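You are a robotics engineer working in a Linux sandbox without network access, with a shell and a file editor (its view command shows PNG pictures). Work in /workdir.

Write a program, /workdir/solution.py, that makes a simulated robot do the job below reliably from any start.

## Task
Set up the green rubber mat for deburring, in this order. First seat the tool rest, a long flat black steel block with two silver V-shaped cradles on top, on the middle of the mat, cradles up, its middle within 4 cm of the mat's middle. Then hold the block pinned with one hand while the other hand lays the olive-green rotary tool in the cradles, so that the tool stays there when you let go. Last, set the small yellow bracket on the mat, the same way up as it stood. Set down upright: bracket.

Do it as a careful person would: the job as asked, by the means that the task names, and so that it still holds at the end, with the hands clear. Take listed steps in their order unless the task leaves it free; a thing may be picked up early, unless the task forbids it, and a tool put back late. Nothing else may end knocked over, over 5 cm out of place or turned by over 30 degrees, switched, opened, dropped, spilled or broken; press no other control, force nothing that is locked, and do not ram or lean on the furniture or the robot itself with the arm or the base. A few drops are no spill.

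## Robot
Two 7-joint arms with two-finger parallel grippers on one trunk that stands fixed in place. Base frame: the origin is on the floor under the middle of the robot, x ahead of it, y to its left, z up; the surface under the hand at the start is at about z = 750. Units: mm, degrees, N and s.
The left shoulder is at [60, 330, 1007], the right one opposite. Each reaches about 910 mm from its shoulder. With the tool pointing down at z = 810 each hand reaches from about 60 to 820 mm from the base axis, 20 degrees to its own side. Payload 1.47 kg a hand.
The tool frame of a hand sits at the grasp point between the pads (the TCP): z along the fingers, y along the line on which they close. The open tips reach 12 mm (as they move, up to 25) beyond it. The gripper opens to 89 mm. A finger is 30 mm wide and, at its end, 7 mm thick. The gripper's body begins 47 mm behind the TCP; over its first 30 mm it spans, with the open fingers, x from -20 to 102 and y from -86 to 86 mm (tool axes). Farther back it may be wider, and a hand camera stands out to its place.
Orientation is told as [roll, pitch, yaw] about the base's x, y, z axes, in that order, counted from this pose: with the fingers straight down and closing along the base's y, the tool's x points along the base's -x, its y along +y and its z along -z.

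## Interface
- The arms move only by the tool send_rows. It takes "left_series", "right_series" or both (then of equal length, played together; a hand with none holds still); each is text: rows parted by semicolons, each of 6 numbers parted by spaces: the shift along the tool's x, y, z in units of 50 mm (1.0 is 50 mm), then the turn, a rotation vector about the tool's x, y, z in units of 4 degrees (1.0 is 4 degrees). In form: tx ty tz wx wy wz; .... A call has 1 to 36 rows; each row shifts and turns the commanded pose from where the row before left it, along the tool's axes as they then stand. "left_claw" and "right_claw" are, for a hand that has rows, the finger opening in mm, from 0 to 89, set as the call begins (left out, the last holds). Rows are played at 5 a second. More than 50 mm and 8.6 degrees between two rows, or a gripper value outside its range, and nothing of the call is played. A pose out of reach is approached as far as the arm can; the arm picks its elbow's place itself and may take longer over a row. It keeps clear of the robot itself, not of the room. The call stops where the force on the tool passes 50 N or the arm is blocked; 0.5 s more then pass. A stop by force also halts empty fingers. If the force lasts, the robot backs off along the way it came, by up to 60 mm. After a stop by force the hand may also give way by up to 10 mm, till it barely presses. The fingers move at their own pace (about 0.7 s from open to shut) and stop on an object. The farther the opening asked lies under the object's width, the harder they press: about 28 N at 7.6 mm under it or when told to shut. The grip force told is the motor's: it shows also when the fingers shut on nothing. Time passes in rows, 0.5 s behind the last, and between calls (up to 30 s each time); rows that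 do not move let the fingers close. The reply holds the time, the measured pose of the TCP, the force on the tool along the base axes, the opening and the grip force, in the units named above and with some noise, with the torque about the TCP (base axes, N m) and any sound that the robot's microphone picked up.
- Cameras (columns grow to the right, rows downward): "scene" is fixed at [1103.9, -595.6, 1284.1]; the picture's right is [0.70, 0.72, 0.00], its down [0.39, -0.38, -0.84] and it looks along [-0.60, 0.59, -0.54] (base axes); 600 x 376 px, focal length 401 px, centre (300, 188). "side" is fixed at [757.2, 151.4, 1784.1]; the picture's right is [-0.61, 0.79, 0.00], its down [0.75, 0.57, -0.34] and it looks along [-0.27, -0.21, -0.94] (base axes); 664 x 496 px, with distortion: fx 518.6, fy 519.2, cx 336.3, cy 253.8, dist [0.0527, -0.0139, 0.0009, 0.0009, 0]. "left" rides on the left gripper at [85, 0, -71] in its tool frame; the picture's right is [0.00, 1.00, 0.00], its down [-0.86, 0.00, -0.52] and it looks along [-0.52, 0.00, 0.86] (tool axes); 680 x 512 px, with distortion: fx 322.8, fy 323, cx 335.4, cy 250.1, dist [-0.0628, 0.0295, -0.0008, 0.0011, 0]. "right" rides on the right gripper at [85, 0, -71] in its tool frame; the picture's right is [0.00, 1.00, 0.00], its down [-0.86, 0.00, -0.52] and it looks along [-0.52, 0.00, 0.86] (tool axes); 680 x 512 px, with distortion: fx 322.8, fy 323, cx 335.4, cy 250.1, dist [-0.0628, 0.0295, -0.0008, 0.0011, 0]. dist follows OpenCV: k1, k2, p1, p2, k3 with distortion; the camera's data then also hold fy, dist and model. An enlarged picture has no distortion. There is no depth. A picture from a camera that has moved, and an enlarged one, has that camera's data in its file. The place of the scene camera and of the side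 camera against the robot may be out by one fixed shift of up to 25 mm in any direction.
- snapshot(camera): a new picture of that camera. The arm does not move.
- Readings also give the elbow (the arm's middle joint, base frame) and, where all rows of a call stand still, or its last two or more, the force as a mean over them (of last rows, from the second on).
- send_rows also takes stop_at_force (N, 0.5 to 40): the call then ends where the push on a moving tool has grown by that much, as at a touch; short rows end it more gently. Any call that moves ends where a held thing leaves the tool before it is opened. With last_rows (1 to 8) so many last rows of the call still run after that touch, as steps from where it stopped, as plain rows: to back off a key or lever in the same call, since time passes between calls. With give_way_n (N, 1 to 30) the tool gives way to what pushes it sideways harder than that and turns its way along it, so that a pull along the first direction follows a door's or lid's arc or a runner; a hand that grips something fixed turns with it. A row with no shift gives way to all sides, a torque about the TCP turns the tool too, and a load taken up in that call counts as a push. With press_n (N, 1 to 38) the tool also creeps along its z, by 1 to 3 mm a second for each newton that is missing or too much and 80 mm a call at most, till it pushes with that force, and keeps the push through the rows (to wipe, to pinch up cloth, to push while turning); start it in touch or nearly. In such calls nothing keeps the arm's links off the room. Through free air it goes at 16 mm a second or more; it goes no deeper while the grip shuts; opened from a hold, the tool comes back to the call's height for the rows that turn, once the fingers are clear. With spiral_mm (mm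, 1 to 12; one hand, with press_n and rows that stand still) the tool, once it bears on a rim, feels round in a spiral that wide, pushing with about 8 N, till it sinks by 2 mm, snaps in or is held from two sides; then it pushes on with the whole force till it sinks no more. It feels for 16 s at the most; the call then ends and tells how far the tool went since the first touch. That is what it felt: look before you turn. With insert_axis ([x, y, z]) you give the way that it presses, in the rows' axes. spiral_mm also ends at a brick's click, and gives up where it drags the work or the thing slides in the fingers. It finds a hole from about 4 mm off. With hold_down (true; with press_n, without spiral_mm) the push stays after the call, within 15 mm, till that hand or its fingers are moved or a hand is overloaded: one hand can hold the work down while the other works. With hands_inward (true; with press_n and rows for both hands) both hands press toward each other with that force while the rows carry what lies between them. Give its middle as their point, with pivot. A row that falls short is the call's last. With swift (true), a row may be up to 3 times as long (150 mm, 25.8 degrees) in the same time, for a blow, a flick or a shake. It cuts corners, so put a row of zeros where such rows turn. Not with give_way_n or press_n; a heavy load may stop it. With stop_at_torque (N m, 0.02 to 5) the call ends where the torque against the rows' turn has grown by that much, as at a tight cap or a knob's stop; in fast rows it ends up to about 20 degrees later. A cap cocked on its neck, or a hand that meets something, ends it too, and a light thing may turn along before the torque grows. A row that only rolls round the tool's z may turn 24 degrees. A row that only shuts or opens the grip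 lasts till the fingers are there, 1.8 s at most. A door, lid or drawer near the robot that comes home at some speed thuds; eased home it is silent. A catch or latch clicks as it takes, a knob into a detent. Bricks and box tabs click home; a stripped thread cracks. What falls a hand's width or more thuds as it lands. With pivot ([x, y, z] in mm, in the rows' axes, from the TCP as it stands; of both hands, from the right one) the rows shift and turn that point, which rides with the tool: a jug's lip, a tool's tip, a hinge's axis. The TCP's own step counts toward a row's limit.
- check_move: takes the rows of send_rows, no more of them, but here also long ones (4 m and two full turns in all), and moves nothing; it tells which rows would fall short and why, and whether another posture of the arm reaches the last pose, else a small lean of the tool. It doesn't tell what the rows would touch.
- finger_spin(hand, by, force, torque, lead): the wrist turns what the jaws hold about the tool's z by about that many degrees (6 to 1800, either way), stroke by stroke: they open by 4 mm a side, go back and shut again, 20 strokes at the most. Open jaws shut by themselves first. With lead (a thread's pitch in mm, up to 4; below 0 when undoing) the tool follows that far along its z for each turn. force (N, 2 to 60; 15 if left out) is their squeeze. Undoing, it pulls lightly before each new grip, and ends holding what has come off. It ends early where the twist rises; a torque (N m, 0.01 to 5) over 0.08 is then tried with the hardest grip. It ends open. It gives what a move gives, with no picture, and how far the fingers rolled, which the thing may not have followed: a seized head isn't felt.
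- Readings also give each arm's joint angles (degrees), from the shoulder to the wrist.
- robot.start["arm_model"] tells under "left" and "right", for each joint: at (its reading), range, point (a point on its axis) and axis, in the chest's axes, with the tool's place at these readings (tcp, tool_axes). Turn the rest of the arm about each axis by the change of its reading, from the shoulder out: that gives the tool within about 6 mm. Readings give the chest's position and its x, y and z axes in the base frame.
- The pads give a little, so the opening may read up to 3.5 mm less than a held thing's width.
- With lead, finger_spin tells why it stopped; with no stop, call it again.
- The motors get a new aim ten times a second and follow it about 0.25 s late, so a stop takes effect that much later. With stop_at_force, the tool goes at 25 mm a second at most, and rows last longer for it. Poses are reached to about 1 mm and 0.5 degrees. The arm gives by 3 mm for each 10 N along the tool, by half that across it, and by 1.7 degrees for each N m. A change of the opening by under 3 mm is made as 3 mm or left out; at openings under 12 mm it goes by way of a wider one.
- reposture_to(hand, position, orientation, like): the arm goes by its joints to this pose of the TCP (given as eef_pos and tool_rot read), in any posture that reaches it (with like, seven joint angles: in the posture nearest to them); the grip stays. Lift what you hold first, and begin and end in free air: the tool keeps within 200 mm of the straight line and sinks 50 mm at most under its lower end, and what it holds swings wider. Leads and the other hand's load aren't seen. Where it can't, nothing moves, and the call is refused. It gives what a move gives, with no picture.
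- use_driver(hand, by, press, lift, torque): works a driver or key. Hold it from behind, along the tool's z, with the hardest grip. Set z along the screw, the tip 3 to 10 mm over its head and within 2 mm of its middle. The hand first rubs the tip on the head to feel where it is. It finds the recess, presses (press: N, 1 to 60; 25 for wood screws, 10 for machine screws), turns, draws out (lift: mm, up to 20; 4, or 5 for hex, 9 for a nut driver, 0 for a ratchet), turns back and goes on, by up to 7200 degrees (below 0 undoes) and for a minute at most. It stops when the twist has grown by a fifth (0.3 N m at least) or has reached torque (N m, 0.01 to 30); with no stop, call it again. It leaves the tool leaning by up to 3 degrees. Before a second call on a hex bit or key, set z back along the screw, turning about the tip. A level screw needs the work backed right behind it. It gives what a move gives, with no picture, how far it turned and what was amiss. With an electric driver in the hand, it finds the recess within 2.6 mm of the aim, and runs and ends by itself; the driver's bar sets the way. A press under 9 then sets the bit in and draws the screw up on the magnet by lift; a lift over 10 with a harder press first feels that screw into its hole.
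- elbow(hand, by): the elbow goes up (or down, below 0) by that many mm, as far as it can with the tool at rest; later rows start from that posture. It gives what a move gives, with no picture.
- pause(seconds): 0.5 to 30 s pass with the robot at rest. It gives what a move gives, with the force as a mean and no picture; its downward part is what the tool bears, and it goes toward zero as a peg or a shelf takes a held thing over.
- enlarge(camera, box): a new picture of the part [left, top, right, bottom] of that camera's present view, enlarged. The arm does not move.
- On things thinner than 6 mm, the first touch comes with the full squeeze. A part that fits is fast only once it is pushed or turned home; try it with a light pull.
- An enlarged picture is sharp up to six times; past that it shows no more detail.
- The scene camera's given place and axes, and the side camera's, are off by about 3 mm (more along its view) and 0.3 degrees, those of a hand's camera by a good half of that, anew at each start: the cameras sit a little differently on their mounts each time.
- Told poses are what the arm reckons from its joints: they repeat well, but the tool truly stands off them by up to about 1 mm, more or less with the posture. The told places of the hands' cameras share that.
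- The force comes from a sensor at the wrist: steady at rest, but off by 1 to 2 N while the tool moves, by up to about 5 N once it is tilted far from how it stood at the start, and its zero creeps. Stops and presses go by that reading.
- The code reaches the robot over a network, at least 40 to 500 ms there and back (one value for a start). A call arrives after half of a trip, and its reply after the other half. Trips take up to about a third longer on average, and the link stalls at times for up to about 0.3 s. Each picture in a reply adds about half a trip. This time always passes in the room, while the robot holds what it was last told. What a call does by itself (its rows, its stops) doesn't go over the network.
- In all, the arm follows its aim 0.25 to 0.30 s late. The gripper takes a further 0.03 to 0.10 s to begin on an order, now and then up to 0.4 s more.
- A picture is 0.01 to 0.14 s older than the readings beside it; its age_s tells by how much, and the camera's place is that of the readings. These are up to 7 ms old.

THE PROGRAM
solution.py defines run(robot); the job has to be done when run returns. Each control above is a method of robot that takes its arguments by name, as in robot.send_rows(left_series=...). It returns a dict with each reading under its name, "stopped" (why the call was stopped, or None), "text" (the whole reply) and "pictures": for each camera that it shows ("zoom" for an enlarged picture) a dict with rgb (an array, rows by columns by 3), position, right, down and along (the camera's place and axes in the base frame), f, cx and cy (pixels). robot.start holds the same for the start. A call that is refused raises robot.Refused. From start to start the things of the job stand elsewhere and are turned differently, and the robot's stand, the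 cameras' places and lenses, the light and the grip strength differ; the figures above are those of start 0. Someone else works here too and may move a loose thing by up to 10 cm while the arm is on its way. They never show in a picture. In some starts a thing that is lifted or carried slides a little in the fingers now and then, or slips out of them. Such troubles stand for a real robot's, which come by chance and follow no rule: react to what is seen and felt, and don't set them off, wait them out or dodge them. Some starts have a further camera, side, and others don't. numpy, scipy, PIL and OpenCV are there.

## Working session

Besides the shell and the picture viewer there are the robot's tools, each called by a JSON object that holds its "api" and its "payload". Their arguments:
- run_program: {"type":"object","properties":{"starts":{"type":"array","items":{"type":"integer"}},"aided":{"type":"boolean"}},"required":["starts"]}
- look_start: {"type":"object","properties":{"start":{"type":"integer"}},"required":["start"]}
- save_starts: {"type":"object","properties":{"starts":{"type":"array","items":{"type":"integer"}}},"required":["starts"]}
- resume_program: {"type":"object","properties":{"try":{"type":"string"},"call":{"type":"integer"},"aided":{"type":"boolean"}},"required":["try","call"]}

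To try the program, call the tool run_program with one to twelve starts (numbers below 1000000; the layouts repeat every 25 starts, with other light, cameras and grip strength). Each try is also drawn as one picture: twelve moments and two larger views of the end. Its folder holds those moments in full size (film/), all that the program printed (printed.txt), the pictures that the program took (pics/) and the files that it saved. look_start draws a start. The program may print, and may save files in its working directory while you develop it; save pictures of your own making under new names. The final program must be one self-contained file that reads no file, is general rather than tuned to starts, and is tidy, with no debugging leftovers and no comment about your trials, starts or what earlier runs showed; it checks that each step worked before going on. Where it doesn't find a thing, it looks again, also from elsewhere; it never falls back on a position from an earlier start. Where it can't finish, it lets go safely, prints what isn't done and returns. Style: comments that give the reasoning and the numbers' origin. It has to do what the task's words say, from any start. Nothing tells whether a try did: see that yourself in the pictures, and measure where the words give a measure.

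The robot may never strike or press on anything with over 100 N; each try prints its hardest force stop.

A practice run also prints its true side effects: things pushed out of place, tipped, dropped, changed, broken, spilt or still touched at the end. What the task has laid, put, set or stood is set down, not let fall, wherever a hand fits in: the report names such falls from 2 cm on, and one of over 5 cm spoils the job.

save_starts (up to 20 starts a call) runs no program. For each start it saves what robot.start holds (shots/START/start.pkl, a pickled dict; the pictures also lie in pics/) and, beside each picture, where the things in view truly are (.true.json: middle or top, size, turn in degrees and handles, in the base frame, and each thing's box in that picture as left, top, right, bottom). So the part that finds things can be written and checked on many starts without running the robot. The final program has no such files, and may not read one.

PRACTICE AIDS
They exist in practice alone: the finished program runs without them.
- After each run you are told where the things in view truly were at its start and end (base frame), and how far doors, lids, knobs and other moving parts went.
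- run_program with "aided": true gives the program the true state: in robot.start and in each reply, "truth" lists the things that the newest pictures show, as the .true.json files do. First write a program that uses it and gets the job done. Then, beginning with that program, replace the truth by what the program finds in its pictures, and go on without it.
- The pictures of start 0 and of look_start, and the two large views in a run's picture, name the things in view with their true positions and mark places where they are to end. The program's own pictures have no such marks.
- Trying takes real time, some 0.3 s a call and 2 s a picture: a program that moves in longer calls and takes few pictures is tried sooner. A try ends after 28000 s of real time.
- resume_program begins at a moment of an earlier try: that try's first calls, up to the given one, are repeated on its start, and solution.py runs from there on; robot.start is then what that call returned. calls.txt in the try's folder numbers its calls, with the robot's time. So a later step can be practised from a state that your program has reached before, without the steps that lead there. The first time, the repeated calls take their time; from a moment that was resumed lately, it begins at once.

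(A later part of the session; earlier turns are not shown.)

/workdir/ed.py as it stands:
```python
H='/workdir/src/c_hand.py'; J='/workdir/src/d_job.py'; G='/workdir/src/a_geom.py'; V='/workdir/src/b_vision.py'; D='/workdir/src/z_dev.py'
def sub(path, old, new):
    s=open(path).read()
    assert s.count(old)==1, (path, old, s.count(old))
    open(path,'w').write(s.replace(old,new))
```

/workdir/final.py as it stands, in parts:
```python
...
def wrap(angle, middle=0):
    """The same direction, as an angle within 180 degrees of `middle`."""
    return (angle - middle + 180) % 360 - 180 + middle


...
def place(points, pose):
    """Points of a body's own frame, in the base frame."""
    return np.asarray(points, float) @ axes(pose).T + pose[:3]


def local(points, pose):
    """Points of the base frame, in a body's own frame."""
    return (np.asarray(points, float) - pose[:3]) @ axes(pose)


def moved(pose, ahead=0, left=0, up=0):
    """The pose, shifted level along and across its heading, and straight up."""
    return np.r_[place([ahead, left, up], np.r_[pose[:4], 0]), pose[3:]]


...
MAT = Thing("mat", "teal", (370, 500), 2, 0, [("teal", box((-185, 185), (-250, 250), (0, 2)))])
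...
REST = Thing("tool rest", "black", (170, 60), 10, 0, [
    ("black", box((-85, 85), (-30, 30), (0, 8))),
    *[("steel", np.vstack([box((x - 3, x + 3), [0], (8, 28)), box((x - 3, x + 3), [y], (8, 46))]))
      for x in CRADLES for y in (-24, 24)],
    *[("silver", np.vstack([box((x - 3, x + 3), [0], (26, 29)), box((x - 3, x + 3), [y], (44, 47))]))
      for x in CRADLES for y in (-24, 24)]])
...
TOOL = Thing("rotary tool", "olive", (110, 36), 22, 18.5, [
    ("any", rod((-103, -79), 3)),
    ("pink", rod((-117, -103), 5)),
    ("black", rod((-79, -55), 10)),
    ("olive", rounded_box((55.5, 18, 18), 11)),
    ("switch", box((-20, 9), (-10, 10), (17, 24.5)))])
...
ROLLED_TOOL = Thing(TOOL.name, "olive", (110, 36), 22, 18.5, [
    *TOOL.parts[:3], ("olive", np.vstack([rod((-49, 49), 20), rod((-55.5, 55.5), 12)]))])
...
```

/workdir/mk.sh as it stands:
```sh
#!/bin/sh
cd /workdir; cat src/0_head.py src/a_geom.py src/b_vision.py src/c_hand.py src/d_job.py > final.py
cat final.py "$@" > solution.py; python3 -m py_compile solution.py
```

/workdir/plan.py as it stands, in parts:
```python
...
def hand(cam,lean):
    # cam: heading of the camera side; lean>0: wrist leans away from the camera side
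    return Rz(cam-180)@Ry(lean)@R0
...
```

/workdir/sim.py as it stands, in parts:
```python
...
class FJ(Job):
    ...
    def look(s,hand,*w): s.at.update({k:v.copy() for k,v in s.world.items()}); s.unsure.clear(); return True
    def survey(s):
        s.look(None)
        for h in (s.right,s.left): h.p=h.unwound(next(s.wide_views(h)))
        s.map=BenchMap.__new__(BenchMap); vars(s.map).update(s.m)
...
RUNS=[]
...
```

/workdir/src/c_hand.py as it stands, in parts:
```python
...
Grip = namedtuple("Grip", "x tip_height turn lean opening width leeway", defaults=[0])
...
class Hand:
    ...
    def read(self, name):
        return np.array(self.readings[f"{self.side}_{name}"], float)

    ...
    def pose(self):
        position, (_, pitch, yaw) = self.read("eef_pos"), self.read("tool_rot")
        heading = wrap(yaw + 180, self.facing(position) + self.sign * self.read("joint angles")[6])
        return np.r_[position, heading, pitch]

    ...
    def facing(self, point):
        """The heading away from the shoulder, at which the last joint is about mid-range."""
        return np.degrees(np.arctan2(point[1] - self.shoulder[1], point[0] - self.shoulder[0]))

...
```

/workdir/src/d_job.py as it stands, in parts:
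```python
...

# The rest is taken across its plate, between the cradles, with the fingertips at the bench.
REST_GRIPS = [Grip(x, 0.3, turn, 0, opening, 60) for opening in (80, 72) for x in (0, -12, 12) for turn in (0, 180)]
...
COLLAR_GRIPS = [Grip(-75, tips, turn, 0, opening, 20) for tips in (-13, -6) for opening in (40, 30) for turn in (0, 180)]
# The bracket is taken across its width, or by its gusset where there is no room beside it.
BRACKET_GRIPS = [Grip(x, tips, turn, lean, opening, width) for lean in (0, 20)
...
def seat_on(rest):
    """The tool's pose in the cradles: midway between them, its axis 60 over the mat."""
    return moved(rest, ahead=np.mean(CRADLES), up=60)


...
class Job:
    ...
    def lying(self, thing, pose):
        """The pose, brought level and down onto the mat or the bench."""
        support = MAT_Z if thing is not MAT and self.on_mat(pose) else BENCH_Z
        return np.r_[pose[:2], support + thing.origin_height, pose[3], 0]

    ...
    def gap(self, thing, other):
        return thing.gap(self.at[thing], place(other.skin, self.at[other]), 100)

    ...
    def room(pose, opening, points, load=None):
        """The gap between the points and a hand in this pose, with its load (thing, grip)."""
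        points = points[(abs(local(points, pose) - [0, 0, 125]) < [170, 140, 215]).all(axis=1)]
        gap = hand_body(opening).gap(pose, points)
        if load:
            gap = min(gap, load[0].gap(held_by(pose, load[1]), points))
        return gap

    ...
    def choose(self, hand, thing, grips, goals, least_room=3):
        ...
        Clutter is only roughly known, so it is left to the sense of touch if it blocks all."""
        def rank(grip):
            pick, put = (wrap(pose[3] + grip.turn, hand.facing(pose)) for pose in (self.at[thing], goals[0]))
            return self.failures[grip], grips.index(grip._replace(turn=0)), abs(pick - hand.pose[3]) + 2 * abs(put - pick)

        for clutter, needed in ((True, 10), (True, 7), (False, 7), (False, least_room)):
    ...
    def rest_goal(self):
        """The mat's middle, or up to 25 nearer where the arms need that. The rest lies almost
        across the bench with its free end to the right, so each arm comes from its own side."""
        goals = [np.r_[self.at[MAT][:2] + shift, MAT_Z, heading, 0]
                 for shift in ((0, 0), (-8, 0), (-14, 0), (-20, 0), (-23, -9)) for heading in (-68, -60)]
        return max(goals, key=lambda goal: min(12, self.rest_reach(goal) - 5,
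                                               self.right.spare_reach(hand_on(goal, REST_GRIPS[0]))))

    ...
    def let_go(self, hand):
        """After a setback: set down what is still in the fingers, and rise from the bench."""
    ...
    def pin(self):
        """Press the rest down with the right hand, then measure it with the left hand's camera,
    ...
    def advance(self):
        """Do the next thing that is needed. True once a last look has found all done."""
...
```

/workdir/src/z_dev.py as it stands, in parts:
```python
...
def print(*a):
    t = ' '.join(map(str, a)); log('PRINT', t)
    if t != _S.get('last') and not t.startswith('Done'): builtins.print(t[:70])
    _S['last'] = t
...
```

```bash
cd /workdir && cat > sim2.py <<'E'
from sim import *
def case2(seed):
    rng=np.random.default_rng(seed); name,w,m=RUNS[seed%len(RUNS)]; w={k:v.copy() for k,v in w.items()}
    job=FJ(w,m); job.survey(); w[REST]=job.rest_goal(); job.look(None); job.pin()
    while True:
        s=seat_on(w[REST]); p=moved(s,ahead=rng.uniform(-40,25),left=rng.uniform(30,110)*rng.choice([-1,-1,1])); p[3]+=rng.normal(0,15) if rng.random()<0.7 else rng.uniform(-100,100)
        p=job.lying(TOOL,p)
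        if TOOL.gap(p,place(REST.skin,w[REST]))>0 and job.room(job.right.pose,0,place(TOOL.skin,p))>0: break
    w[TOOL]=p; job.look(None); job.trace=[]
    if rng.random()<0.75: job.shape[TOOL]=ROLLED_TOOL
    return name,job
def one2(seed):
    name,job=case2(seed); rel=np.r_[local(job.world[TOOL][:3],job.world[REST])[:2],wrap(job.world[TOOL][3]-job.world[REST][3]),job.gap(REST,TOOL)]; ok=False
    for n in range(14):
        try:
            for h in (job.left,job.right): job.let_go(h)
            if job.advance(): ok=True; break
        except Setback as e: job.trace.append('!'+str(e))
    return seed,name,job.shape[TOOL] is TOOL,ok,job.trace,rel,job.world[MAT][:2]
if __name__=='__main__':
    cv2.setNumThreads(1); a,b=map(int,sys.argv[1:3]); C=Counter()
    with Pool(2) as P:
        for seed,name,t,ok,tr,rel,m in P.imap_unordered(one2,range(a,b)):
            C[' '.join(tr) if ok else 'FAIL']+=1
            if not ok: print(seed,name,t,list(dict.fromkeys(tr)),rel,m,flush=True)
    for k,v in C.most_common(): print(v,k[:170])
E
time OMP_NUM_THREADS=1 python3 sim2.py 0 300
```

```text
24 021_start71 False ['!there is no room to take the rotary tool'] [-26.  62.  -5.  11.] [745. -79.]
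35 018_start14 False ['!there is no room to take the rotary tool'] [ 11.  95. -28.  27.] [697. -28.]
38 018_start17 False ['!there is no room to take the rotary tool'] [-45.  97. -17.  36.] [ 697. -179.]
42 021_start50 False ['!there is no room to take the rotary tool'] [ 16.  91. -74.   6.] [695. -34.]
50 014_start24 False ['!there is no room to take the rotary tool'] [  4.  97. -53.  16.] [ 693. -179.]
53 014_start39 False ['!there is no room to take the rotary tool'] [-47.  88. -79.   3.] [696. -28.]
57 014_start9 False ['!there is no room to take the rotary tool'] [-3. 67.  2. 18.] [ 746. -127.]
47 021_start59 False ['!the left hand has no free way'] [  1. -90. -21.  22.] [ 746. -131.]
74 021_start71 False ['!there is no room to take the rotary tool'] [ 11.  72. -13.  14.] [745. -79.]
82 014_start9 True ['!there is no room to take the rotary tool'] [ 17.  98. -18.  37.] [ 746. -127.]
107 014_start9 False ['!there is no room to take the rotary tool'] [-5. 68. -2. 19.] [ 746. -127.]
128 014_start39 False ['!there is no room to take the rotary tool'] [-5. 68. 23.  3.] [696. -28.]
149 021_start71 False ['!there is no room to take the rotary tool'] [-18.  98.  48.   6.] [745. -79.]
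146 021_start57 False ['!there is no room to take the rotary tool'] [ 5. 60. 10.  5.] [548. -81.]
153 014_start39 True ['!there is no room to take the rotary tool'] [ 13.  74. -24.   9.] [696. -28.]
197 021_start59 True ['!there is no room to take the rotary tool'] [13. 93. 10. 37.] [ 746. -131.]
198 021_start70 True ['!there is no room to take the rotary tool'] [ 4. 96.  5. 44.] [749. -77.]
207 014_start9 False ['!there is no room to take the rotary tool'] [-30.  70. -14.  11.] [ 746. -127.]
223 021_start70 False ['!there is no room to take the rotary tool'] [10. 63. 12.  7.] [749. -77.]
249 021_start71 True ['!there is no room to take the rotary tool'] [ 14. 109.  17.  42.] [745. -79.]
275 014_start24 True ['!there is no room to take the rotary tool'] [13. 94.  1. 45.] [ 693. -179.]
292 021_start50 False ['!there is no room to take the rotary tool'] [  0.  87. -49.   8.] [695. -34.]
198 l:rot l:bra
70 l:rot l:rot l:bra
22 FAIL
10 r:rot l:rot l:bra
real	1m7.754s
user	2m12.856s
sys	0m0.302s
```

```bash
cd /workdir && sed -n 1,30p src/d_job.py && python3 - <<'E'
from ed import *
s=open(J).read()
a=s.index('# The rest is taken across'); b=s.index('# The bracket is taken across')
s=s[:a]+'''# Grips are listed best first. The rest is taken across its plate, between the cradles.
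REST_GRIPS = [Grip(x, 0.3, turn, 0, opening, 60)
              for opening in (80, 72) for x in (0, -12, 12) for turn in (0, 180)]
# The tool is taken by its sides at its centre of weight, clear of the switch on top. The hand
# leans toward the tool's tip, which leaves room for the pinning hand behind the tool's rear.
LAYING_GRIPS = [Grip(-3, -16, 0, 30, opening, 36) for opening in (60, 50)]
# A tool that has rolled may have its switch at the side, so it is taken near an end, where the
# fingertips have to stay above a cradle. If it lies on an edge, it is 51 across.
ROLLED_LAYING_GRIPS = [Grip(-42, -7, 0, 30, opening, 36, 15) for opening in (66, 56)]
# A tool that lies awkwardly is taken in any way that fits, and first put down in a better place.
MIDDLE_GRIPS = [Grip(x, tips, turn, lean, opening, 36) for tips in (-16, -5) for x in (-3, -18, 12)
                for opening in (56, 48) for lean in (15, 0, 30) for turn in (0, 180)]
END_GRIPS = [Grip(x, tips, turn, lean, opening, 36, 15) for tips in (-16, -7, -3) for opening in (66, 56)
             for x, turn, lean in (*product((31, -42), (0, 180), [0]), (31, 180, 30), (-42, 0, 30))]
COLLAR_GRIPS = [Grip(-75, tips, turn, lean, opening, 20) for tips in (-13, -6) for opening in (40, 30)
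                for turn, lean in ((0, 0), (180, 0), (0, 30))]
'''+s[b:]
open(J,'w').write(s)
sub(J,'''        def rank(grip):
            pick, put = (wrap(pose[3] + grip.turn, hand.facing(pose)) for pose in (self.at[thing], goals[0]))
            return self.failures[grip], grips.index(grip._replace(turn=0)), abs(pick - hand.pose[3]) + 2 * abs(put - pick)
''','''        order = [grip._replace(turn=0) for grip in grips]   # either way round, a grip is as good

        def rank(grip):
            pick, put = (wrap(pose[3] + grip.turn, hand.facing(pose)) for pose in (self.at[thing], goals[0]))
            turning = abs(pick - hand.pose[3]) + 2 * abs(put - pick)
            return self.failures[grip], order.index(grip._replace(turn=0)), turning
''')
E
sh mk.sh src/z_dev.py; time OMP_NUM_THREADS=1 python3 sim2.py 0 300
```

```text
# --------------------------------------------------------------------------------------- job

LIFT = 16           # things are carried just clear of the mat and of leads, so a slip is harmless
PIN_FORCE = 12      # N; about twice the rest's weight, and three times the touch that lays the tool

# The rest is taken across its plate, between the cradles, with the fingertips at the bench.
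REST_GRIPS = [Grip(x, 0.3, turn, 0, opening, 60) for opening in (80, 72) for x in (0, -12, 12) for turn in (0, 180)]
# The tool is taken by its sides at its centre of weight, clear of the switch on top. The hand
# leans toward the tool's tip, which leaves room for the pinning hand behind the tool's rear.
LAYING_GRIPS = [Grip(-3, -16, 0, 30, opening, 36) for opening in (60, 50)]
# A tool that lies awkwardly is taken in any way that fits, and first put down in a better place.
MIDDLE_GRIPS = [Grip(x, tips, turn, lean, opening, 36) for tips in (-16, -5) for x in (-3, -18, 12)
                for opening in (56, 48) for lean in (15, 0, 30) for turn in (0, 180)]
# A tool that has rolled may have its switch at the side, so it is taken near an end, where the
# fingertips have to stay above a cradle. If it lies on an edge, it is 51 across.
ROLLED_LAYING_GRIPS = [Grip(-42, -7, 0, 30, opening, 36, 15) for opening in (66, 56)]
END_GRIPS = [Grip(x, tips, turn, 0, opening, 36, 15) for tips in (-16, -7, -3) for x in (31, -41)
             for opening in (66, 56) for turn in (0, 180)]
# A tool that has fallen right beside the rest is drawn away by its collar.
COLLAR_GRIPS = [Grip(-75, tips, turn, 0, opening, 20) for tips in (-13, -6) for opening in (40, 30) for turn in (0, 180)]
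# The bracket is taken across its width, or by its gusset where there is no room beside it.
BRACKET_GRIPS = [Grip(x, tips, turn, lean, opening, width) for lean in (0, 20)
                 for x, tips, opening, width in ((-6, 2, 50, 30), (-6, 2, 44, 30), (4, 7.5, 20, 4))
                 for turn in (0, 180)]


def seat_on(rest):
    """The tool's pose in the cradles: midway between them, its axis 60 over the mat."""
35 018_start14 False ['!there is no room to take the rotary tool'] [ 11.  95. -28.  27.] [697. -28.]
38 018_start17 False ['!there is no room to take the rotary tool'] [-45.  97. -17.  36.] [ 697. -179.]
74 021_start71 False ['!there is no room to take the rotary tool'] [ 11.  72. -13.  14.] [745. -79.]
82 014_start9 True ['!there is no room to take the rotary tool'] [ 17.  98. -18.  37.] [ 746. -127.]
128 014_start39 False ['!there is no room to take the rotary tool'] [-5. 68. 23.  3.] [696. -28.]
146 021_start57 False ['!there is no room to take the rotary tool'] [ 5. 60. 10.  5.] [548. -81.]
153 014_start39 True ['!there is no room to take the rotary tool'] [ 13.  74. -24.   9.] [696. -28.]
207 014_start9 False ['!there is no room to take the rotary tool'] [-30.  70. -14.  11.] [ 746. -127.]
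223 021_start70 False ['!there is no room to take the rotary tool'] [10. 63. 12.  7.] [749. -77.]
198 l:rot l:bra
81 l:rot l:rot l:bra
9 r:rot l:rot l:bra
9 FAIL
3 l:rot l:rot l:rot l:bra
real	1m2.291s
user	2m2.301s
sys	0m0.250s
```

{"api": "run_program", "payload": {"starts": [75,76,77,78,79,80,82,84,94,97], "aided": true}}

```text
start 75: the program ran to its end; ended at 109 s after 64 calls; force stops 0; side effects: none; picture: runs/022_start75/film.png
truly, at the start (base frame, mm): iron rest middle [445.0, -176.0, 774.0], turned 5.0 degrees; green craft mat middle [695.0, -28.0, 751.0], turned -90.0 degrees; rotary tool middle [458.0, 90.0, 769.0], turned -90.0 degrees; iron rest top [445.0, -176.0, 778.0], turned 5.0 degrees; rough bracket middle [667.0, 280.0, 771.0], turned 9.0 degrees; rotary tool power switch middle [464.0, 90.0, 793.0], turned to -7.0 degrees (shut -7.0, open 7.0); grinding stone middle [364.0, 90.0, 767.0], turned to 0.0 degrees (shut 0.0, open 360.0); computer mouse middle [515.0, -378.0, 765.0], turned -96.0 degrees; filament tube middle [706.0, -444.0, 1097.0]
truly, at the end (base frame, mm): iron rest middle [697.0, -32.0, 776.0], turned -158.0 degrees; green craft mat middle [696.0, -28.0, 751.0], turned -90.0 degrees; rotary tool middle [689.0, -15.0, 812.0], turned -158.0 degrees; iron rest top [697.0, -32.0, 780.0], turned -158.0 degrees; rough bracket middle [579.0, 1.0, 773.0], turned -39.0 degrees; grinding stone middle [654.0, 72.0, 810.0], turned to -0.0 degrees (shut 0.0, open 360.0); rotary tool power switch middle [692.0, -20.0, 835.0], turned to -7.0 degrees (shut -7.0, open 7.0); computer mouse middle [515.0, -378.0, 765.0], turned -96.0 degrees; filament tube middle [706.0, -444.0, 1097.0]
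truly, parts that move: rotary tool power switch turns from -7 (shut) to 7 (open) degrees: -7 at the start, -7 to -7 on the way, -7 at the end; grinding stone turns from 0 (shut) to 360 (open) degrees: 0 at the start, 0 to 0 on the way, -0 at the end; laptop lid turns from 0 (shut) to 115 (open) degrees: -0 at the start, -0 to -0 on the way, -0 at the end; green organiser box left clip turns from 0 (shut) to 80 (open) degrees: 0 at the start, 0 to 0 on the way, 0 at the end; green organiser box right clip turns from 0 (shut) to 80 (open) degrees: 0 at the start, 0 to 0 on the way, 0 at the end; blue spring clamp jaw turns from 0 (shut) to 38 (open) degrees: -0 at the start, -0 to -0 on the way, -0 at the end; green organiser box lid turns from 0 (shut) to 110 (open) degrees: -0 at the start, -0 to -0 on the way, -0 at the end

start 76: the program ran to its end; ended at 100 s after 61 calls; force stops 0; side effects: none; picture: runs/022_start76/film.png
truly, at the start (base frame, mm): iron rest middle [316.0, -132.0, 774.0], turned 171.0 degrees; green craft mat middle [595.0, -78.0, 751.0], turned -90.0 degrees; rotary tool middle [358.0, 40.0, 769.0], turned -90.0 degrees; iron rest top [316.0, -132.0, 778.0], turned 171.0 degrees; rough bracket middle [488.0, 231.0, 771.0], turned 175.0 degrees; rotary tool power switch middle [364.0, 40.0, 793.0], turned to -7.0 degrees (shut -7.0, open 7.0); filament tube middle [606.0, -494.0, 1097.0]; grinding stone middle [264.0, 40.0, 767.0], turned to 0.0 degrees (shut 0.0, open 360.0); computer mouse middle [415.0, -428.0, 765.0], turned -96.0 degrees; laptop lid middle [440.0, 520.0, 774.0], turned to -0.0 degrees (shut 0.0, open 115.0); usb stick middle [650.0, 480.0, 803.0], turned -90.0 degrees; laptop middle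 [440.0, 520.0, 758.0], turned -90.0 degrees; feeder tube middle [755.0, -435.0, 1129.0]
truly, at the end (base frame, mm): iron rest middle [596.0, -78.0, 776.0], turned -158.0 degrees; green craft mat middle [596.0, -78.0, 751.0], turned -90.0 degrees; rotary tool middle [589.0, -60.0, 812.0], turned -158.0 degrees; iron rest top [596.0, -78.0, 780.0], turned -158.0 degrees; rough bracket middle [479.0, -58.0, 773.0], turned 175.0 degrees; grinding stone middle [554.0, 27.0, 810.0], turned to 0.0 degrees (shut 0.0, open 360.0); rotary tool power switch middle [592.0, -66.0, 835.0], turned to -7.0 degrees (shut -7.0, open 7.0); computer mouse middle [415.0, -428.0, 765.0], turned -96.0 degrees; filament tube middle [606.0, -494.0, 1097.0]; feeder tube middle [755.0, -435.0, 1129.0]; desk printer print head middle [587.0, -654.0, 924.0], slid to 0.0 (shut 0.0, open 140.0)
truly, parts that move: rotary tool power switch turns from -7 (shut) to 7 (open) degrees: -7 at the start, -7 to -7 on the way, -7 at the end; grinding stone turns from 0 (shut) to 360 (open) degrees: 0 at the start, 0 to 0 on the way, 0 at the end; laptop lid turns from 0 (shut) to 115 (open) degrees: -0 at the start, -0 to -0 on the way, -0 at the end; desk printer print head slides from 0 (shut) to 140 (open) mm: 0 at the start, 0 to 0 on the way, 0 at the end; green organiser box right clip turns from 0 (shut) to 80 (open) degrees: 0 at the start, 0 to 0 on the way, 0 at the end; green organiser box lid turns from 0 (shut) to 110 (open) degrees: -0 at the start, -0 to -0 on the way, -0 at the end

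start 77: the program ran to its end; ended at 126 s after 78 calls; force stops 0; side effects: none; picture: runs/022_start77/film.png
truly, at the start (base frame, mm): iron rest middle [472.0, -92.0, 774.0], turned -5.0 degrees; green craft mat middle [695.0, -78.0, 751.0], turned -90.0 degrees; rotary tool middle [458.0, 40.0, 769.0], turned -90.0 degrees; iron rest top [472.0, -92.0, 778.0], turned -5.0 degrees; rough bracket middle [465.0, 93.0, 771.0], turned 19.0 degrees; rotary tool power switch middle [464.0, 40.0, 793.0], turned to -7.0 degrees (shut -7.0, open 7.0); grinding stone middle [364.0, 40.0, 767.0], turned to 0.0 degrees (shut 0.0, open 360.0); computer mouse middle [515.0, -428.0, 765.0], turned -96.0 degrees; filament tube middle [706.0, -494.0, 1097.0]; laptop lid middle [540.0, 520.0, 774.0], turned to -0.0 degrees (shut 0.0, open 115.0); laptop middle [540.0, 520.0, 758.0], turned -90.0 degrees
truly, at the end (base frame, mm): iron rest middle [699.0, -74.0, 776.0], turned -158.0 degrees; green craft mat middle [696.0, -78.0, 751.0], turned -90.0 degrees; rotary tool middle [691.0, -55.0, 812.0], turned -158.0 degrees; iron rest top [699.0, -74.0, 780.0], turned -158.0 degrees; rough bracket middle [579.0, -41.0, 773.0], turned 18.0 degrees; grinding stone middle [655.0, 31.0, 810.0], turned to 0.0 degrees (shut 0.0, open 360.0); rotary tool power switch middle [693.0, -61.0, 835.0], turned to -7.0 degrees (shut -7.0, open 7.0); computer mouse middle [515.0, -428.0, 765.0], turned -96.0 degrees; filament tube middle [706.0, -494.0, 1097.0]
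truly, parts that move: rotary tool power switch turns from -7 (shut) to 7 (open) degrees: -7 at the start, -7 to -7 on the way, -7 at the end; grinding stone turns from 0 (shut) to 360 (open) degrees: 0 at the start, 0 to 0 on the way, 0 at the end; laptop lid turns from 0 (shut) to 115 (open) degrees: -0 at the start, -0 to -0 on the way, -0 at the end; green organiser box left clip turns from 0 (shut) to 80 (open) degrees: 0 at the start, 0 to 0 on the way, 0 at the end; green organiser box right clip turns from 0 (shut) to 80 (open) degrees: 0 at the start, 0 to 0 on the way, 0 at the end; blue spring clamp jaw turns from 0 (shut) to 38 (open) degrees: -0 at the start, -0 to -0 on the way, -0 at the end; green organiser box lid turns from 0 (shut) to 110 (open) degrees: -0 at the start, -0 to -0 on the way, -0 at the end

start 78: the program ran to its end; ended at 120 s after 67 calls; force stops 0; side effects: none; picture: runs/022_start78/film.png
truly, at the start (base frame, mm): iron rest middle [346.0, -269.0, 774.0], turned 0.0 degrees; green craft mat middle [595.0, -128.0, 751.0], turned -90.0 degrees; rotary tool middle [358.0, -10.0, 769.0], turned -90.0 degrees; iron rest top [346.0, -269.0, 778.0], turned 0.0 degrees; rough bracket middle [330.0, 206.0, 771.0], turned 105.0 degrees; rotary tool power switch middle [364.0, -10.0, 793.0], turned to -7.0 degrees (shut -7.0, open 7.0); grinding stone middle [264.0, -10.0, 767.0], turned to 0.0 degrees (shut 0.0, open 360.0); filament tube middle [606.0, -544.0, 1097.0]; computer mouse middle [415.0, -478.0, 765.0], turned -96.0 degrees
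truly, at the end (base frame, mm): iron rest middle [594.0, -129.0, 776.0], turned -158.0 degrees; green craft mat middle [596.0, -128.0, 751.0], turned -90.0 degrees; rotary tool middle [587.0, -110.0, 812.0], turned -158.0 degrees; iron rest top [594.0, -129.0, 780.0], turned -158.0 degrees; rough bracket middle [481.0, -101.0, 773.0], turned 59.0 degrees; grinding stone middle [551.0, -24.0, 810.0], turned to -0.0 degrees (shut 0.0, open 360.0); rotary tool power switch middle [589.0, -116.0, 835.0], turned to -7.0 degrees (shut -7.0, open 7.0); computer mouse middle [415.0, -478.0, 765.0], turned -96.0 degrees; filament tube middle [606.0, -544.0, 1097.0]
truly, parts that move: rotary tool power switch turns from -7 (shut) to 7 (open) degrees: -7 at the start, -7 to -7 on the way, -7 at the end; grinding stone turns from 0 (shut) to 360 (open) degrees: 0 at the start, 0 to 0 on the way, -0 at the end; laptop lid turns from 0 (shut) to 115 (open) degrees: -0 at the start, -0 to -0 on the way, -0 at the end; green organiser box left clip turns from 0 (shut) to 80 (open) degrees: 0 at the start, 0 to 0 on the way, 0 at the end; green organiser box right clip turns from 0 (shut) to 80 (open) degrees: 0 at the start, 0 to 0 on the way, 0 at the end; blue spring clamp jaw turns from 0 (shut) to 38 (open) degrees: -0 at the start, -0 to -0 on the way, -0 at the end; green organiser box lid turns from 0 (shut) to 110 (open) degrees: -0 at the start, -0 to -0 on the way, -0 at the end

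start 79: the program ran to its end; ended at 115 s after 62 calls; force stops 0; side effects: none; picture: runs/022_start79/film.png
truly, at the start (base frame, mm): iron rest middle [287.0, -121.0, 774.0], turned 170.0 degrees; green craft mat middle [545.0, -28.0, 751.0], turned -90.0 degrees; rotary tool middle [308.0, 90.0, 769.0], turned -90.0 degrees; iron rest top [287.0, -121.0, 778.0], turned 170.0 degrees; rough bracket middle [259.0, 262.0, 771.0], turned 31.0 degrees; rotary tool power switch middle [314.0, 90.0, 793.0], turned to -7.0 degrees (shut -7.0, open 7.0); filament tube middle [556.0, -444.0, 1097.0]; computer mouse middle [365.0, -378.0, 765.0], turned -96.0 degrees; feeder tube middle [705.0, -385.0, 1129.0]; grinding stone middle [214.0, 90.0, 767.0], turned to 0.0 degrees (shut 0.0, open 360.0); desk printer print head middle [537.0, -604.0, 924.0], slid to 0.0 (shut 0.0, open 140.0); orange test lead middle [744.0, -310.0, 753.0]
truly, at the end (base frame, mm): iron rest middle [548.0, -29.0, 776.0], turned -158.0 degrees; green craft mat middle [546.0, -28.0, 751.0], turned -90.0 degrees; rotary tool middle [541.0, -11.0, 812.0], turned -158.0 degrees; iron rest top [548.0, -29.0, 780.0], turned -158.0 degrees; rough bracket middle [438.0, -1.0, 773.0], turned 33.0 degrees; grinding stone middle [505.0, 76.0, 810.0], turned to -0.0 degrees (shut 0.0, open 360.0); filament tube middle [556.0, -444.0, 1097.0]; rotary tool power switch middle [543.0, -16.0, 835.0], turned to -7.0 degrees (shut -7.0, open 7.0); computer mouse middle [365.0, -378.0, 765.0], turned -96.0 degrees; feeder tube middle [705.0, -385.0, 1129.0]; desk printer print head middle [537.0, -604.0, 924.0], slid to 0.0 (shut 0.0, open 140.0); desk printer gantry middle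 [591.0, -604.0, 896.0], slid to -0.0 (shut 0.0, open 240.0)
truly, parts that move: rotary tool power switch turns from -7 (shut) to 7 (open) degrees: -7 at the start, -7 to -7 on the way, -7 at the end; grinding stone turns from 0 (shut) to 360 (open) degrees: 0 at the start, 0 to 0 on the way, -0 at the end; desk printer print head slides from 0 (shut) to 140 (open) mm: 0 at the start, 0 to 0 on the way, 0 at the end; desk printer gantry slides from 0 (shut) to 240 (open) mm: -0 at the start, -0 to -0 on the way, -0 at the end; laptop lid turns from 0 (shut) to 115 (open) degrees: -0 at the start, -0 to -0 on the way, -0 at the end; green organiser box left clip turns from 0 (shut) to 80 (open) degrees: 0 at the start, 0 to 0 on the way, 0 at the end; green organiser box right clip turns from 0 (shut) to 80 (open) degrees: 0 at the start, 0 to 0 on the way, 0 at the end; green organiser box lid turns from 0 (shut) to 110 (open) degrees: -0 at the start, -0 to -0 on the way, -0 at the end

start 80: the program ran to its end; ended at 125 s after 65 calls; force stops 0; side effects: none; picture: runs/022_start80/film.png
truly, at the start (base frame, mm): iron rest middle [400.0, -300.0, 774.0], turned 0.0 degrees; green craft mat middle [645.0, -178.0, 751.0], turned -90.0 degrees; rotary tool middle [408.0, -60.0, 769.0], turned -90.0 degrees; iron rest top [400.0, -300.0, 778.0], turned 0.0 degrees; rough bracket middle [587.0, 131.0, 771.0], turned -16.0 degrees; rotary tool power switch middle [414.0, -60.0, 793.0], turned to -7.0 degrees (shut -7.0, open 7.0); grinding stone middle [314.0, -60.0, 767.0], turned to 0.0 degrees (shut 0.0, open 360.0); filament tube middle [656.0, -594.0, 1097.0]; computer mouse middle [465.0, -528.0, 765.0], turned -96.0 degrees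; feeder tube middle [805.0, -535.0, 1129.0]; laptop lid middle [490.0, 420.0, 774.0], turned to -0.0 degrees (shut 0.0, open 115.0); laptop middle [490.0, 420.0, 758.0], turned -90.0 degrees
truly, at the end (base frame, mm): iron rest middle [645.0, -176.0, 776.0], turned -158.0 degrees; green craft mat middle [646.0, -178.0, 751.0], turned -90.0 degrees; rotary tool middle [637.0, -158.0, 812.0], turned -158.0 degrees; iron rest top [645.0, -176.0, 780.0], turned -158.0 degrees; rough bracket middle [539.0, -141.0, 773.0], turned 29.0 degrees; grinding stone middle [602.0, -71.0, 810.0], turned to 0.0 degrees (shut 0.0, open 360.0); rotary tool power switch middle [640.0, -164.0, 835.0], turned to -7.0 degrees (shut -7.0, open 7.0); computer mouse middle [465.0, -528.0, 765.0], turned -96.0 degrees; filament tube middle [656.0, -594.0, 1097.0]
truly, parts that move: rotary tool power switch turns from -7 (shut) to 7 (open) degrees: -7 at the start, -7 to -7 on the way, -7 at the end; grinding stone turns from 0 (shut) to 360 (open) degrees: 0 at the start, 0 to 0 on the way, 0 at the end; laptop lid turns from 0 (shut) to 115 (open) degrees: -0 at the start, -0 to -0 on the way, -0 at the end; green organiser box left clip turns from 0 (shut) to 80 (open) degrees: 0 at the start, 0 to 0 on the way, 0 at the end; green organiser box right clip turns from 0 (shut) to 80 (open) degrees: 0 at the start, 0 to 0 on the way, 0 at the end; blue spring clamp jaw turns from 0 (shut) to 38 (open) degrees: -0 at the start, -0 to -0 on the way, -0 at the end; green organiser box lid turns from 0 (shut) to 110 (open) degrees: -0 at the start, -0 to -0 on the way, -0 at the end

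start 82: the program ran to its end; ended at 117 s after 63 calls; force stops 0; side effects: none; picture: runs/022_start82/film.png
truly, at the start (base frame, mm): iron rest middle [307.0, -275.0, 774.0], turned -4.0 degrees; green craft mat middle [545.0, -78.0, 751.0], turned -90.0 degrees; rotary tool middle [308.0, 40.0, 769.0], turned -90.0 degrees; iron rest top [307.0, -275.0, 778.0], turned -4.0 degrees; rough bracket middle [260.0, 111.0, 771.0], turned -167.0 degrees; filament tube middle [556.0, -494.0, 1097.0]; rotary tool power switch middle [314.0, 40.0, 793.0], turned to -7.0 degrees (shut -7.0, open 7.0); feeder tube middle [705.0, -435.0, 1129.0]; computer mouse middle [365.0, -428.0, 765.0], turned -96.0 degrees; desk printer print head middle [537.0, -654.0, 924.0], slid to 0.0 (shut 0.0, open 140.0); grinding stone middle [214.0, 40.0, 767.0], turned to 0.0 degrees (shut 0.0, open 360.0); desk printer gantry middle [591.0, -654.0, 896.0], slid to -0.0 (shut 0.0, open 240.0); orange test lead middle [744.0, -360.0, 753.0]; print head cable middle [596.0, -697.0, 1103.0]; black build plate middle [530.0, -699.0, 854.0], turned -90.0 degrees; desk printer bed middle [538.0, -697.0, 846.0], slid to 0.0 (shut 0.0, open 110.0)
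truly, at the end (base frame, mm): iron rest middle [548.0, -80.0, 776.0], turned -158.0 degrees; green craft mat middle [546.0, -78.0, 751.0], turned -90.0 degrees; rotary tool middle [541.0, -62.0, 812.0], turned -158.0 degrees; iron rest top [548.0, -80.0, 780.0], turned -158.0 degrees; rough bracket middle [440.0, -41.0, 773.0], turned -167.0 degrees; grinding stone middle [505.0, 24.0, 810.0], turned to -0.0 degrees (shut 0.0, open 360.0); filament tube middle [556.0, -494.0, 1097.0]; rotary tool power switch middle [543.0, -68.0, 835.0], turned to -7.0 degrees (shut -7.0, open 7.0); computer mouse middle [365.0, -428.0, 765.0], turned -96.0 degrees; feeder tube middle [705.0, -435.0, 1129.0]; desk printer print head middle [537.0, -654.0, 924.0], slid to 0.0 (shut 0.0, open 140.0); desk printer gantry middle [591.0, -654.0, 896.0], slid to -0.0 (shut 0.0, open 240.0)
truly, parts that move: rotary tool power switch turns from -7 (shut) to 7 (open) degrees: -7 at the start, -7 to -7 on the way, -7 at the end; desk printer print head slides from 0 (shut) to 140 (open) mm: 0 at the start, 0 to 0 on the way, 0 at the end; grinding stone turns from 0 (shut) to 360 (open) degrees: 0 at the start, 0 to 0 on the way, -0 at the end; desk printer gantry slides from 0 (shut) to 240 (open) mm: -0 at the start, -0 to -0 on the way, -0 at the end; desk printer bed slides from 0 (shut) to 110 (open) mm: 0 at the start, 0 to 0 on the way, 0 at the end; laptop lid turns from 0 (shut) to 115 (open) degrees: -0 at the start, -0 to -0 on the way, -0 at the end; belt tension knob turns from 0 (shut) to 360 (open) degrees: 0 at the start, 0 to 0 on the way, 0 at the end

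start 84: the program ran to its end; ended at 112 s after 66 calls; force stops 0; side effects: none; picture: runs/022_start84/film.png
truly, at the start (base frame, mm): iron rest middle [497.0, -228.0, 774.0], turned -168.0 degrees; green craft mat middle [745.0, -128.0, 751.0], turned -90.0 degrees; rotary tool middle [508.0, -10.0, 769.0], turned -90.0 degrees; iron rest top [497.0, -228.0, 778.0], turned -168.0 degrees; rough bracket middle [461.0, 48.0, 771.0], turned 75.0 degrees; computer mouse middle [565.0, -478.0, 765.0], turned -96.0 degrees; filament tube middle [756.0, -544.0, 1097.0]; rotary tool power switch middle [514.0, -10.0, 793.0], turned to -7.0 degrees (shut -7.0, open 7.0); grinding stone middle [414.0, -10.0, 767.0], turned to 0.0 degrees (shut 0.0, open 360.0); feeder tube middle [905.0, -485.0, 1129.0]; desk printer print head middle [737.0, -704.0, 924.0], slid to 0.0 (shut 0.0, open 140.0); desk printer gantry middle [791.0, -704.0, 896.0], slid to -0.0 (shut 0.0, open 240.0)
truly, at the end (base frame, mm): iron rest middle [735.0, -127.0, 776.0], turned -158.0 degrees; green craft mat middle [746.0, -128.0, 751.0], turned -90.0 degrees; rotary tool middle [727.0, -107.0, 812.0], turned -158.0 degrees; iron rest top [735.0, -127.0, 780.0], turned -158.0 degrees; rough bracket middle [643.0, -99.0, 773.0], turned 31.0 degrees; grinding stone middle [692.0, -20.0, 810.0], turned to -0.0 degrees (shut 0.0, open 360.0); rotary tool power switch middle [730.0, -113.0, 835.0], turned to -7.0 degrees (shut -7.0, open 7.0); computer mouse middle [565.0, -478.0, 765.0], turned -96.0 degrees; filament tube middle [756.0, -544.0, 1097.0]
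truly, parts that move: rotary tool power switch turns from -7 (shut) to 7 (open) degrees: -7 at the start, -7 to -7 on the way, -7 at the end; grinding stone turns from 0 (shut) to 360 (open) degrees: 0 at the start, 0 to 0 on the way, -0 at the end; desk printer print head slides from 0 (shut) to 140 (open) mm: 0 at the start, 0 to 0 on the way, 0 at the end; desk printer gantry slides from 0 (shut) to 240 (open) mm: -0 at the start, -0 to -0 on the way, -0 at the end; laptop lid turns from 0 (shut) to 115 (open) degrees: -0 at the start, -0 to -0 on the way, -0 at the end; green organiser box left clip turns from 0 (shut) to 80 (open) degrees: 0 at the start, 0 to 0 on the way, 0 at the end; green organiser box right clip turns from 0 (shut) to 80 (open) degrees: 0 at the start, 0 to 0 on the way, 0 at the end; green organiser box lid turns from 0 (shut) to 110 (open) degrees: -0 at the start, -0 to -0 on the way, -0 at the end

start 94: the program ran to its end; ended at 99 s after 63 calls; force stops 0; side effects: none; picture: runs/022_start94/film.png
truly, at the start (base frame, mm): iron rest middle [385.0, -181.0, 774.0], turned 15.0 degrees; green craft mat middle [645.0, -128.0, 751.0], turned -90.0 degrees; rotary tool middle [408.0, -10.0, 769.0], turned -90.0 degrees; iron rest top [385.0, -181.0, 778.0], turned 15.0 degrees; rough bracket middle [370.0, 67.0, 771.0], turned 161.0 degrees; rotary tool power switch middle [414.0, -10.0, 793.0], turned to -7.0 degrees (shut -7.0, open 7.0); grinding stone middle [314.0, -10.0, 767.0], turned to 0.0 degrees (shut 0.0, open 360.0); computer mouse middle [465.0, -478.0, 765.0], turned -96.0 degrees; filament tube middle [656.0, -544.0, 1097.0]
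truly, at the end (base frame, mm): iron rest middle [648.0, -127.0, 776.0], turned -158.0 degrees; green craft mat middle [646.0, -128.0, 751.0], turned -90.0 degrees; rotary tool middle [640.0, -108.0, 812.0], turned -158.0 degrees; iron rest top [648.0, -127.0, 780.0], turned -158.0 degrees; rough bracket middle [544.0, -101.0, 773.0], turned 161.0 degrees; grinding stone middle [605.0, -21.0, 810.0], turned to 0.0 degrees (shut 0.0, open 360.0); rotary tool power switch middle [642.0, -114.0, 835.0], turned to -7.0 degrees (shut -7.0, open 7.0); computer mouse middle [465.0, -478.0, 765.0], turned -96.0 degrees; filament tube middle [656.0, -544.0, 1097.0]
truly, parts that move: rotary tool power switch turns from -7 (shut) to 7 (open) degrees: -7 at the start, -7 to -7 on the way, -7 at the end; grinding stone turns from 0 (shut) to 360 (open) degrees: 0 at the start, 0 to 0 on the way, 0 at the end; laptop lid turns from 0 (shut) to 115 (open) degrees: -0 at the start, -0 to -0 on the way, -0 at the end; green organiser box left clip turns from 0 (shut) to 80 (open) degrees: 0 at the start, 0 to 0 on the way, 0 at the end; green organiser box right clip turns from 0 (shut) to 80 (open) degrees: 0 at the start, 0 to 0 on the way, 0 at the end; blue spring clamp jaw turns from 0 (shut) to 38 (open) degrees: -0 at the start, -0 to -0 on the way, -0 at the end; green organiser box lid turns from 0 (shut) to 110 (open) degrees: -0 at the start, -0 to -0 on the way, -0 at the end

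start 97: the program ran to its end; ended at 197 s after 106 calls; force stops 0; side effects: none; picture: runs/022_start97/film.png
truly, at the start (base frame, mm): iron rest middle [402.0, -158.0, 774.0], turned 12.0 degrees; green craft mat middle [645.0, -78.0, 751.0], turned -90.0 degrees; rotary tool middle [408.0, 40.0, 769.0], turned -90.0 degrees; iron rest top [402.0, -158.0, 778.0], turned 12.0 degrees; rough bracket middle [365.0, 110.0, 771.0], turned -80.0 degrees; rotary tool power switch middle [414.0, 40.0, 793.0], turned to -7.0 degrees (shut -7.0, open 7.0); grinding stone middle [314.0, 40.0, 767.0], turned to 0.0 degrees (shut 0.0, open 360.0); computer mouse middle [465.0, -428.0, 765.0], turned -96.0 degrees; filament tube middle [656.0, -494.0, 1097.0]
truly, at the end (base frame, mm): iron rest middle [648.0, -81.0, 776.0], turned -158.0 degrees; green craft mat middle [646.0, -78.0, 751.0], turned -90.0 degrees; rotary tool middle [640.0, -64.0, 812.0], turned -158.0 degrees; iron rest top [648.0, -81.0, 780.0], turned -158.0 degrees; rough bracket middle [540.0, -40.0, 773.0], turned -125.0 degrees; grinding stone middle [605.0, 23.0, 810.0], turned to -0.0 degrees (shut 0.0, open 360.0); rotary tool power switch middle [643.0, -69.0, 835.0], turned to -7.0 degrees (shut -7.0, open 7.0); computer mouse middle [465.0, -428.0, 765.0], turned -96.0 degrees; filament tube middle [656.0, -494.0, 1097.0]
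truly, parts that move: rotary tool power switch turns from -7 (shut) to 7 (open) degrees: -7 at the start, -7 to -7 on the way, -7 at the end; grinding stone turns from 0 (shut) to 360 (open) degrees: 0 at the start, 0 to 0 on the way, -0 at the end; laptop lid turns from 0 (shut) to 115 (open) degrees: -0 at the start, -0 to -0 on the way, -0 at the end; green organiser box left clip turns from 0 (shut) to 80 (open) degrees: 0 at the start, 0 to 0 on the way, 0 at the end; green organiser box right clip turns from 0 (shut) to 80 (open) degrees: 0 at the start, 0 to 0 on the way, 0 at the end; blue spring clamp jaw turns from 0 (shut) to 38 (open) degrees: -0 at the start, -0 to -0 on the way, -0 at the end; green organiser box lid turns from 0 (shut) to 110 (open) degrees: -0 at the start, -0 to -0 on the way, -0 at the end
Setback: stopped in row 14 (right hand): the held thing left the tool;
Setback: stopped in row 5 (right hand): the held thing left the tool; 
Setback: stopped in row 1 (right hand): the held thing left the tool;
```

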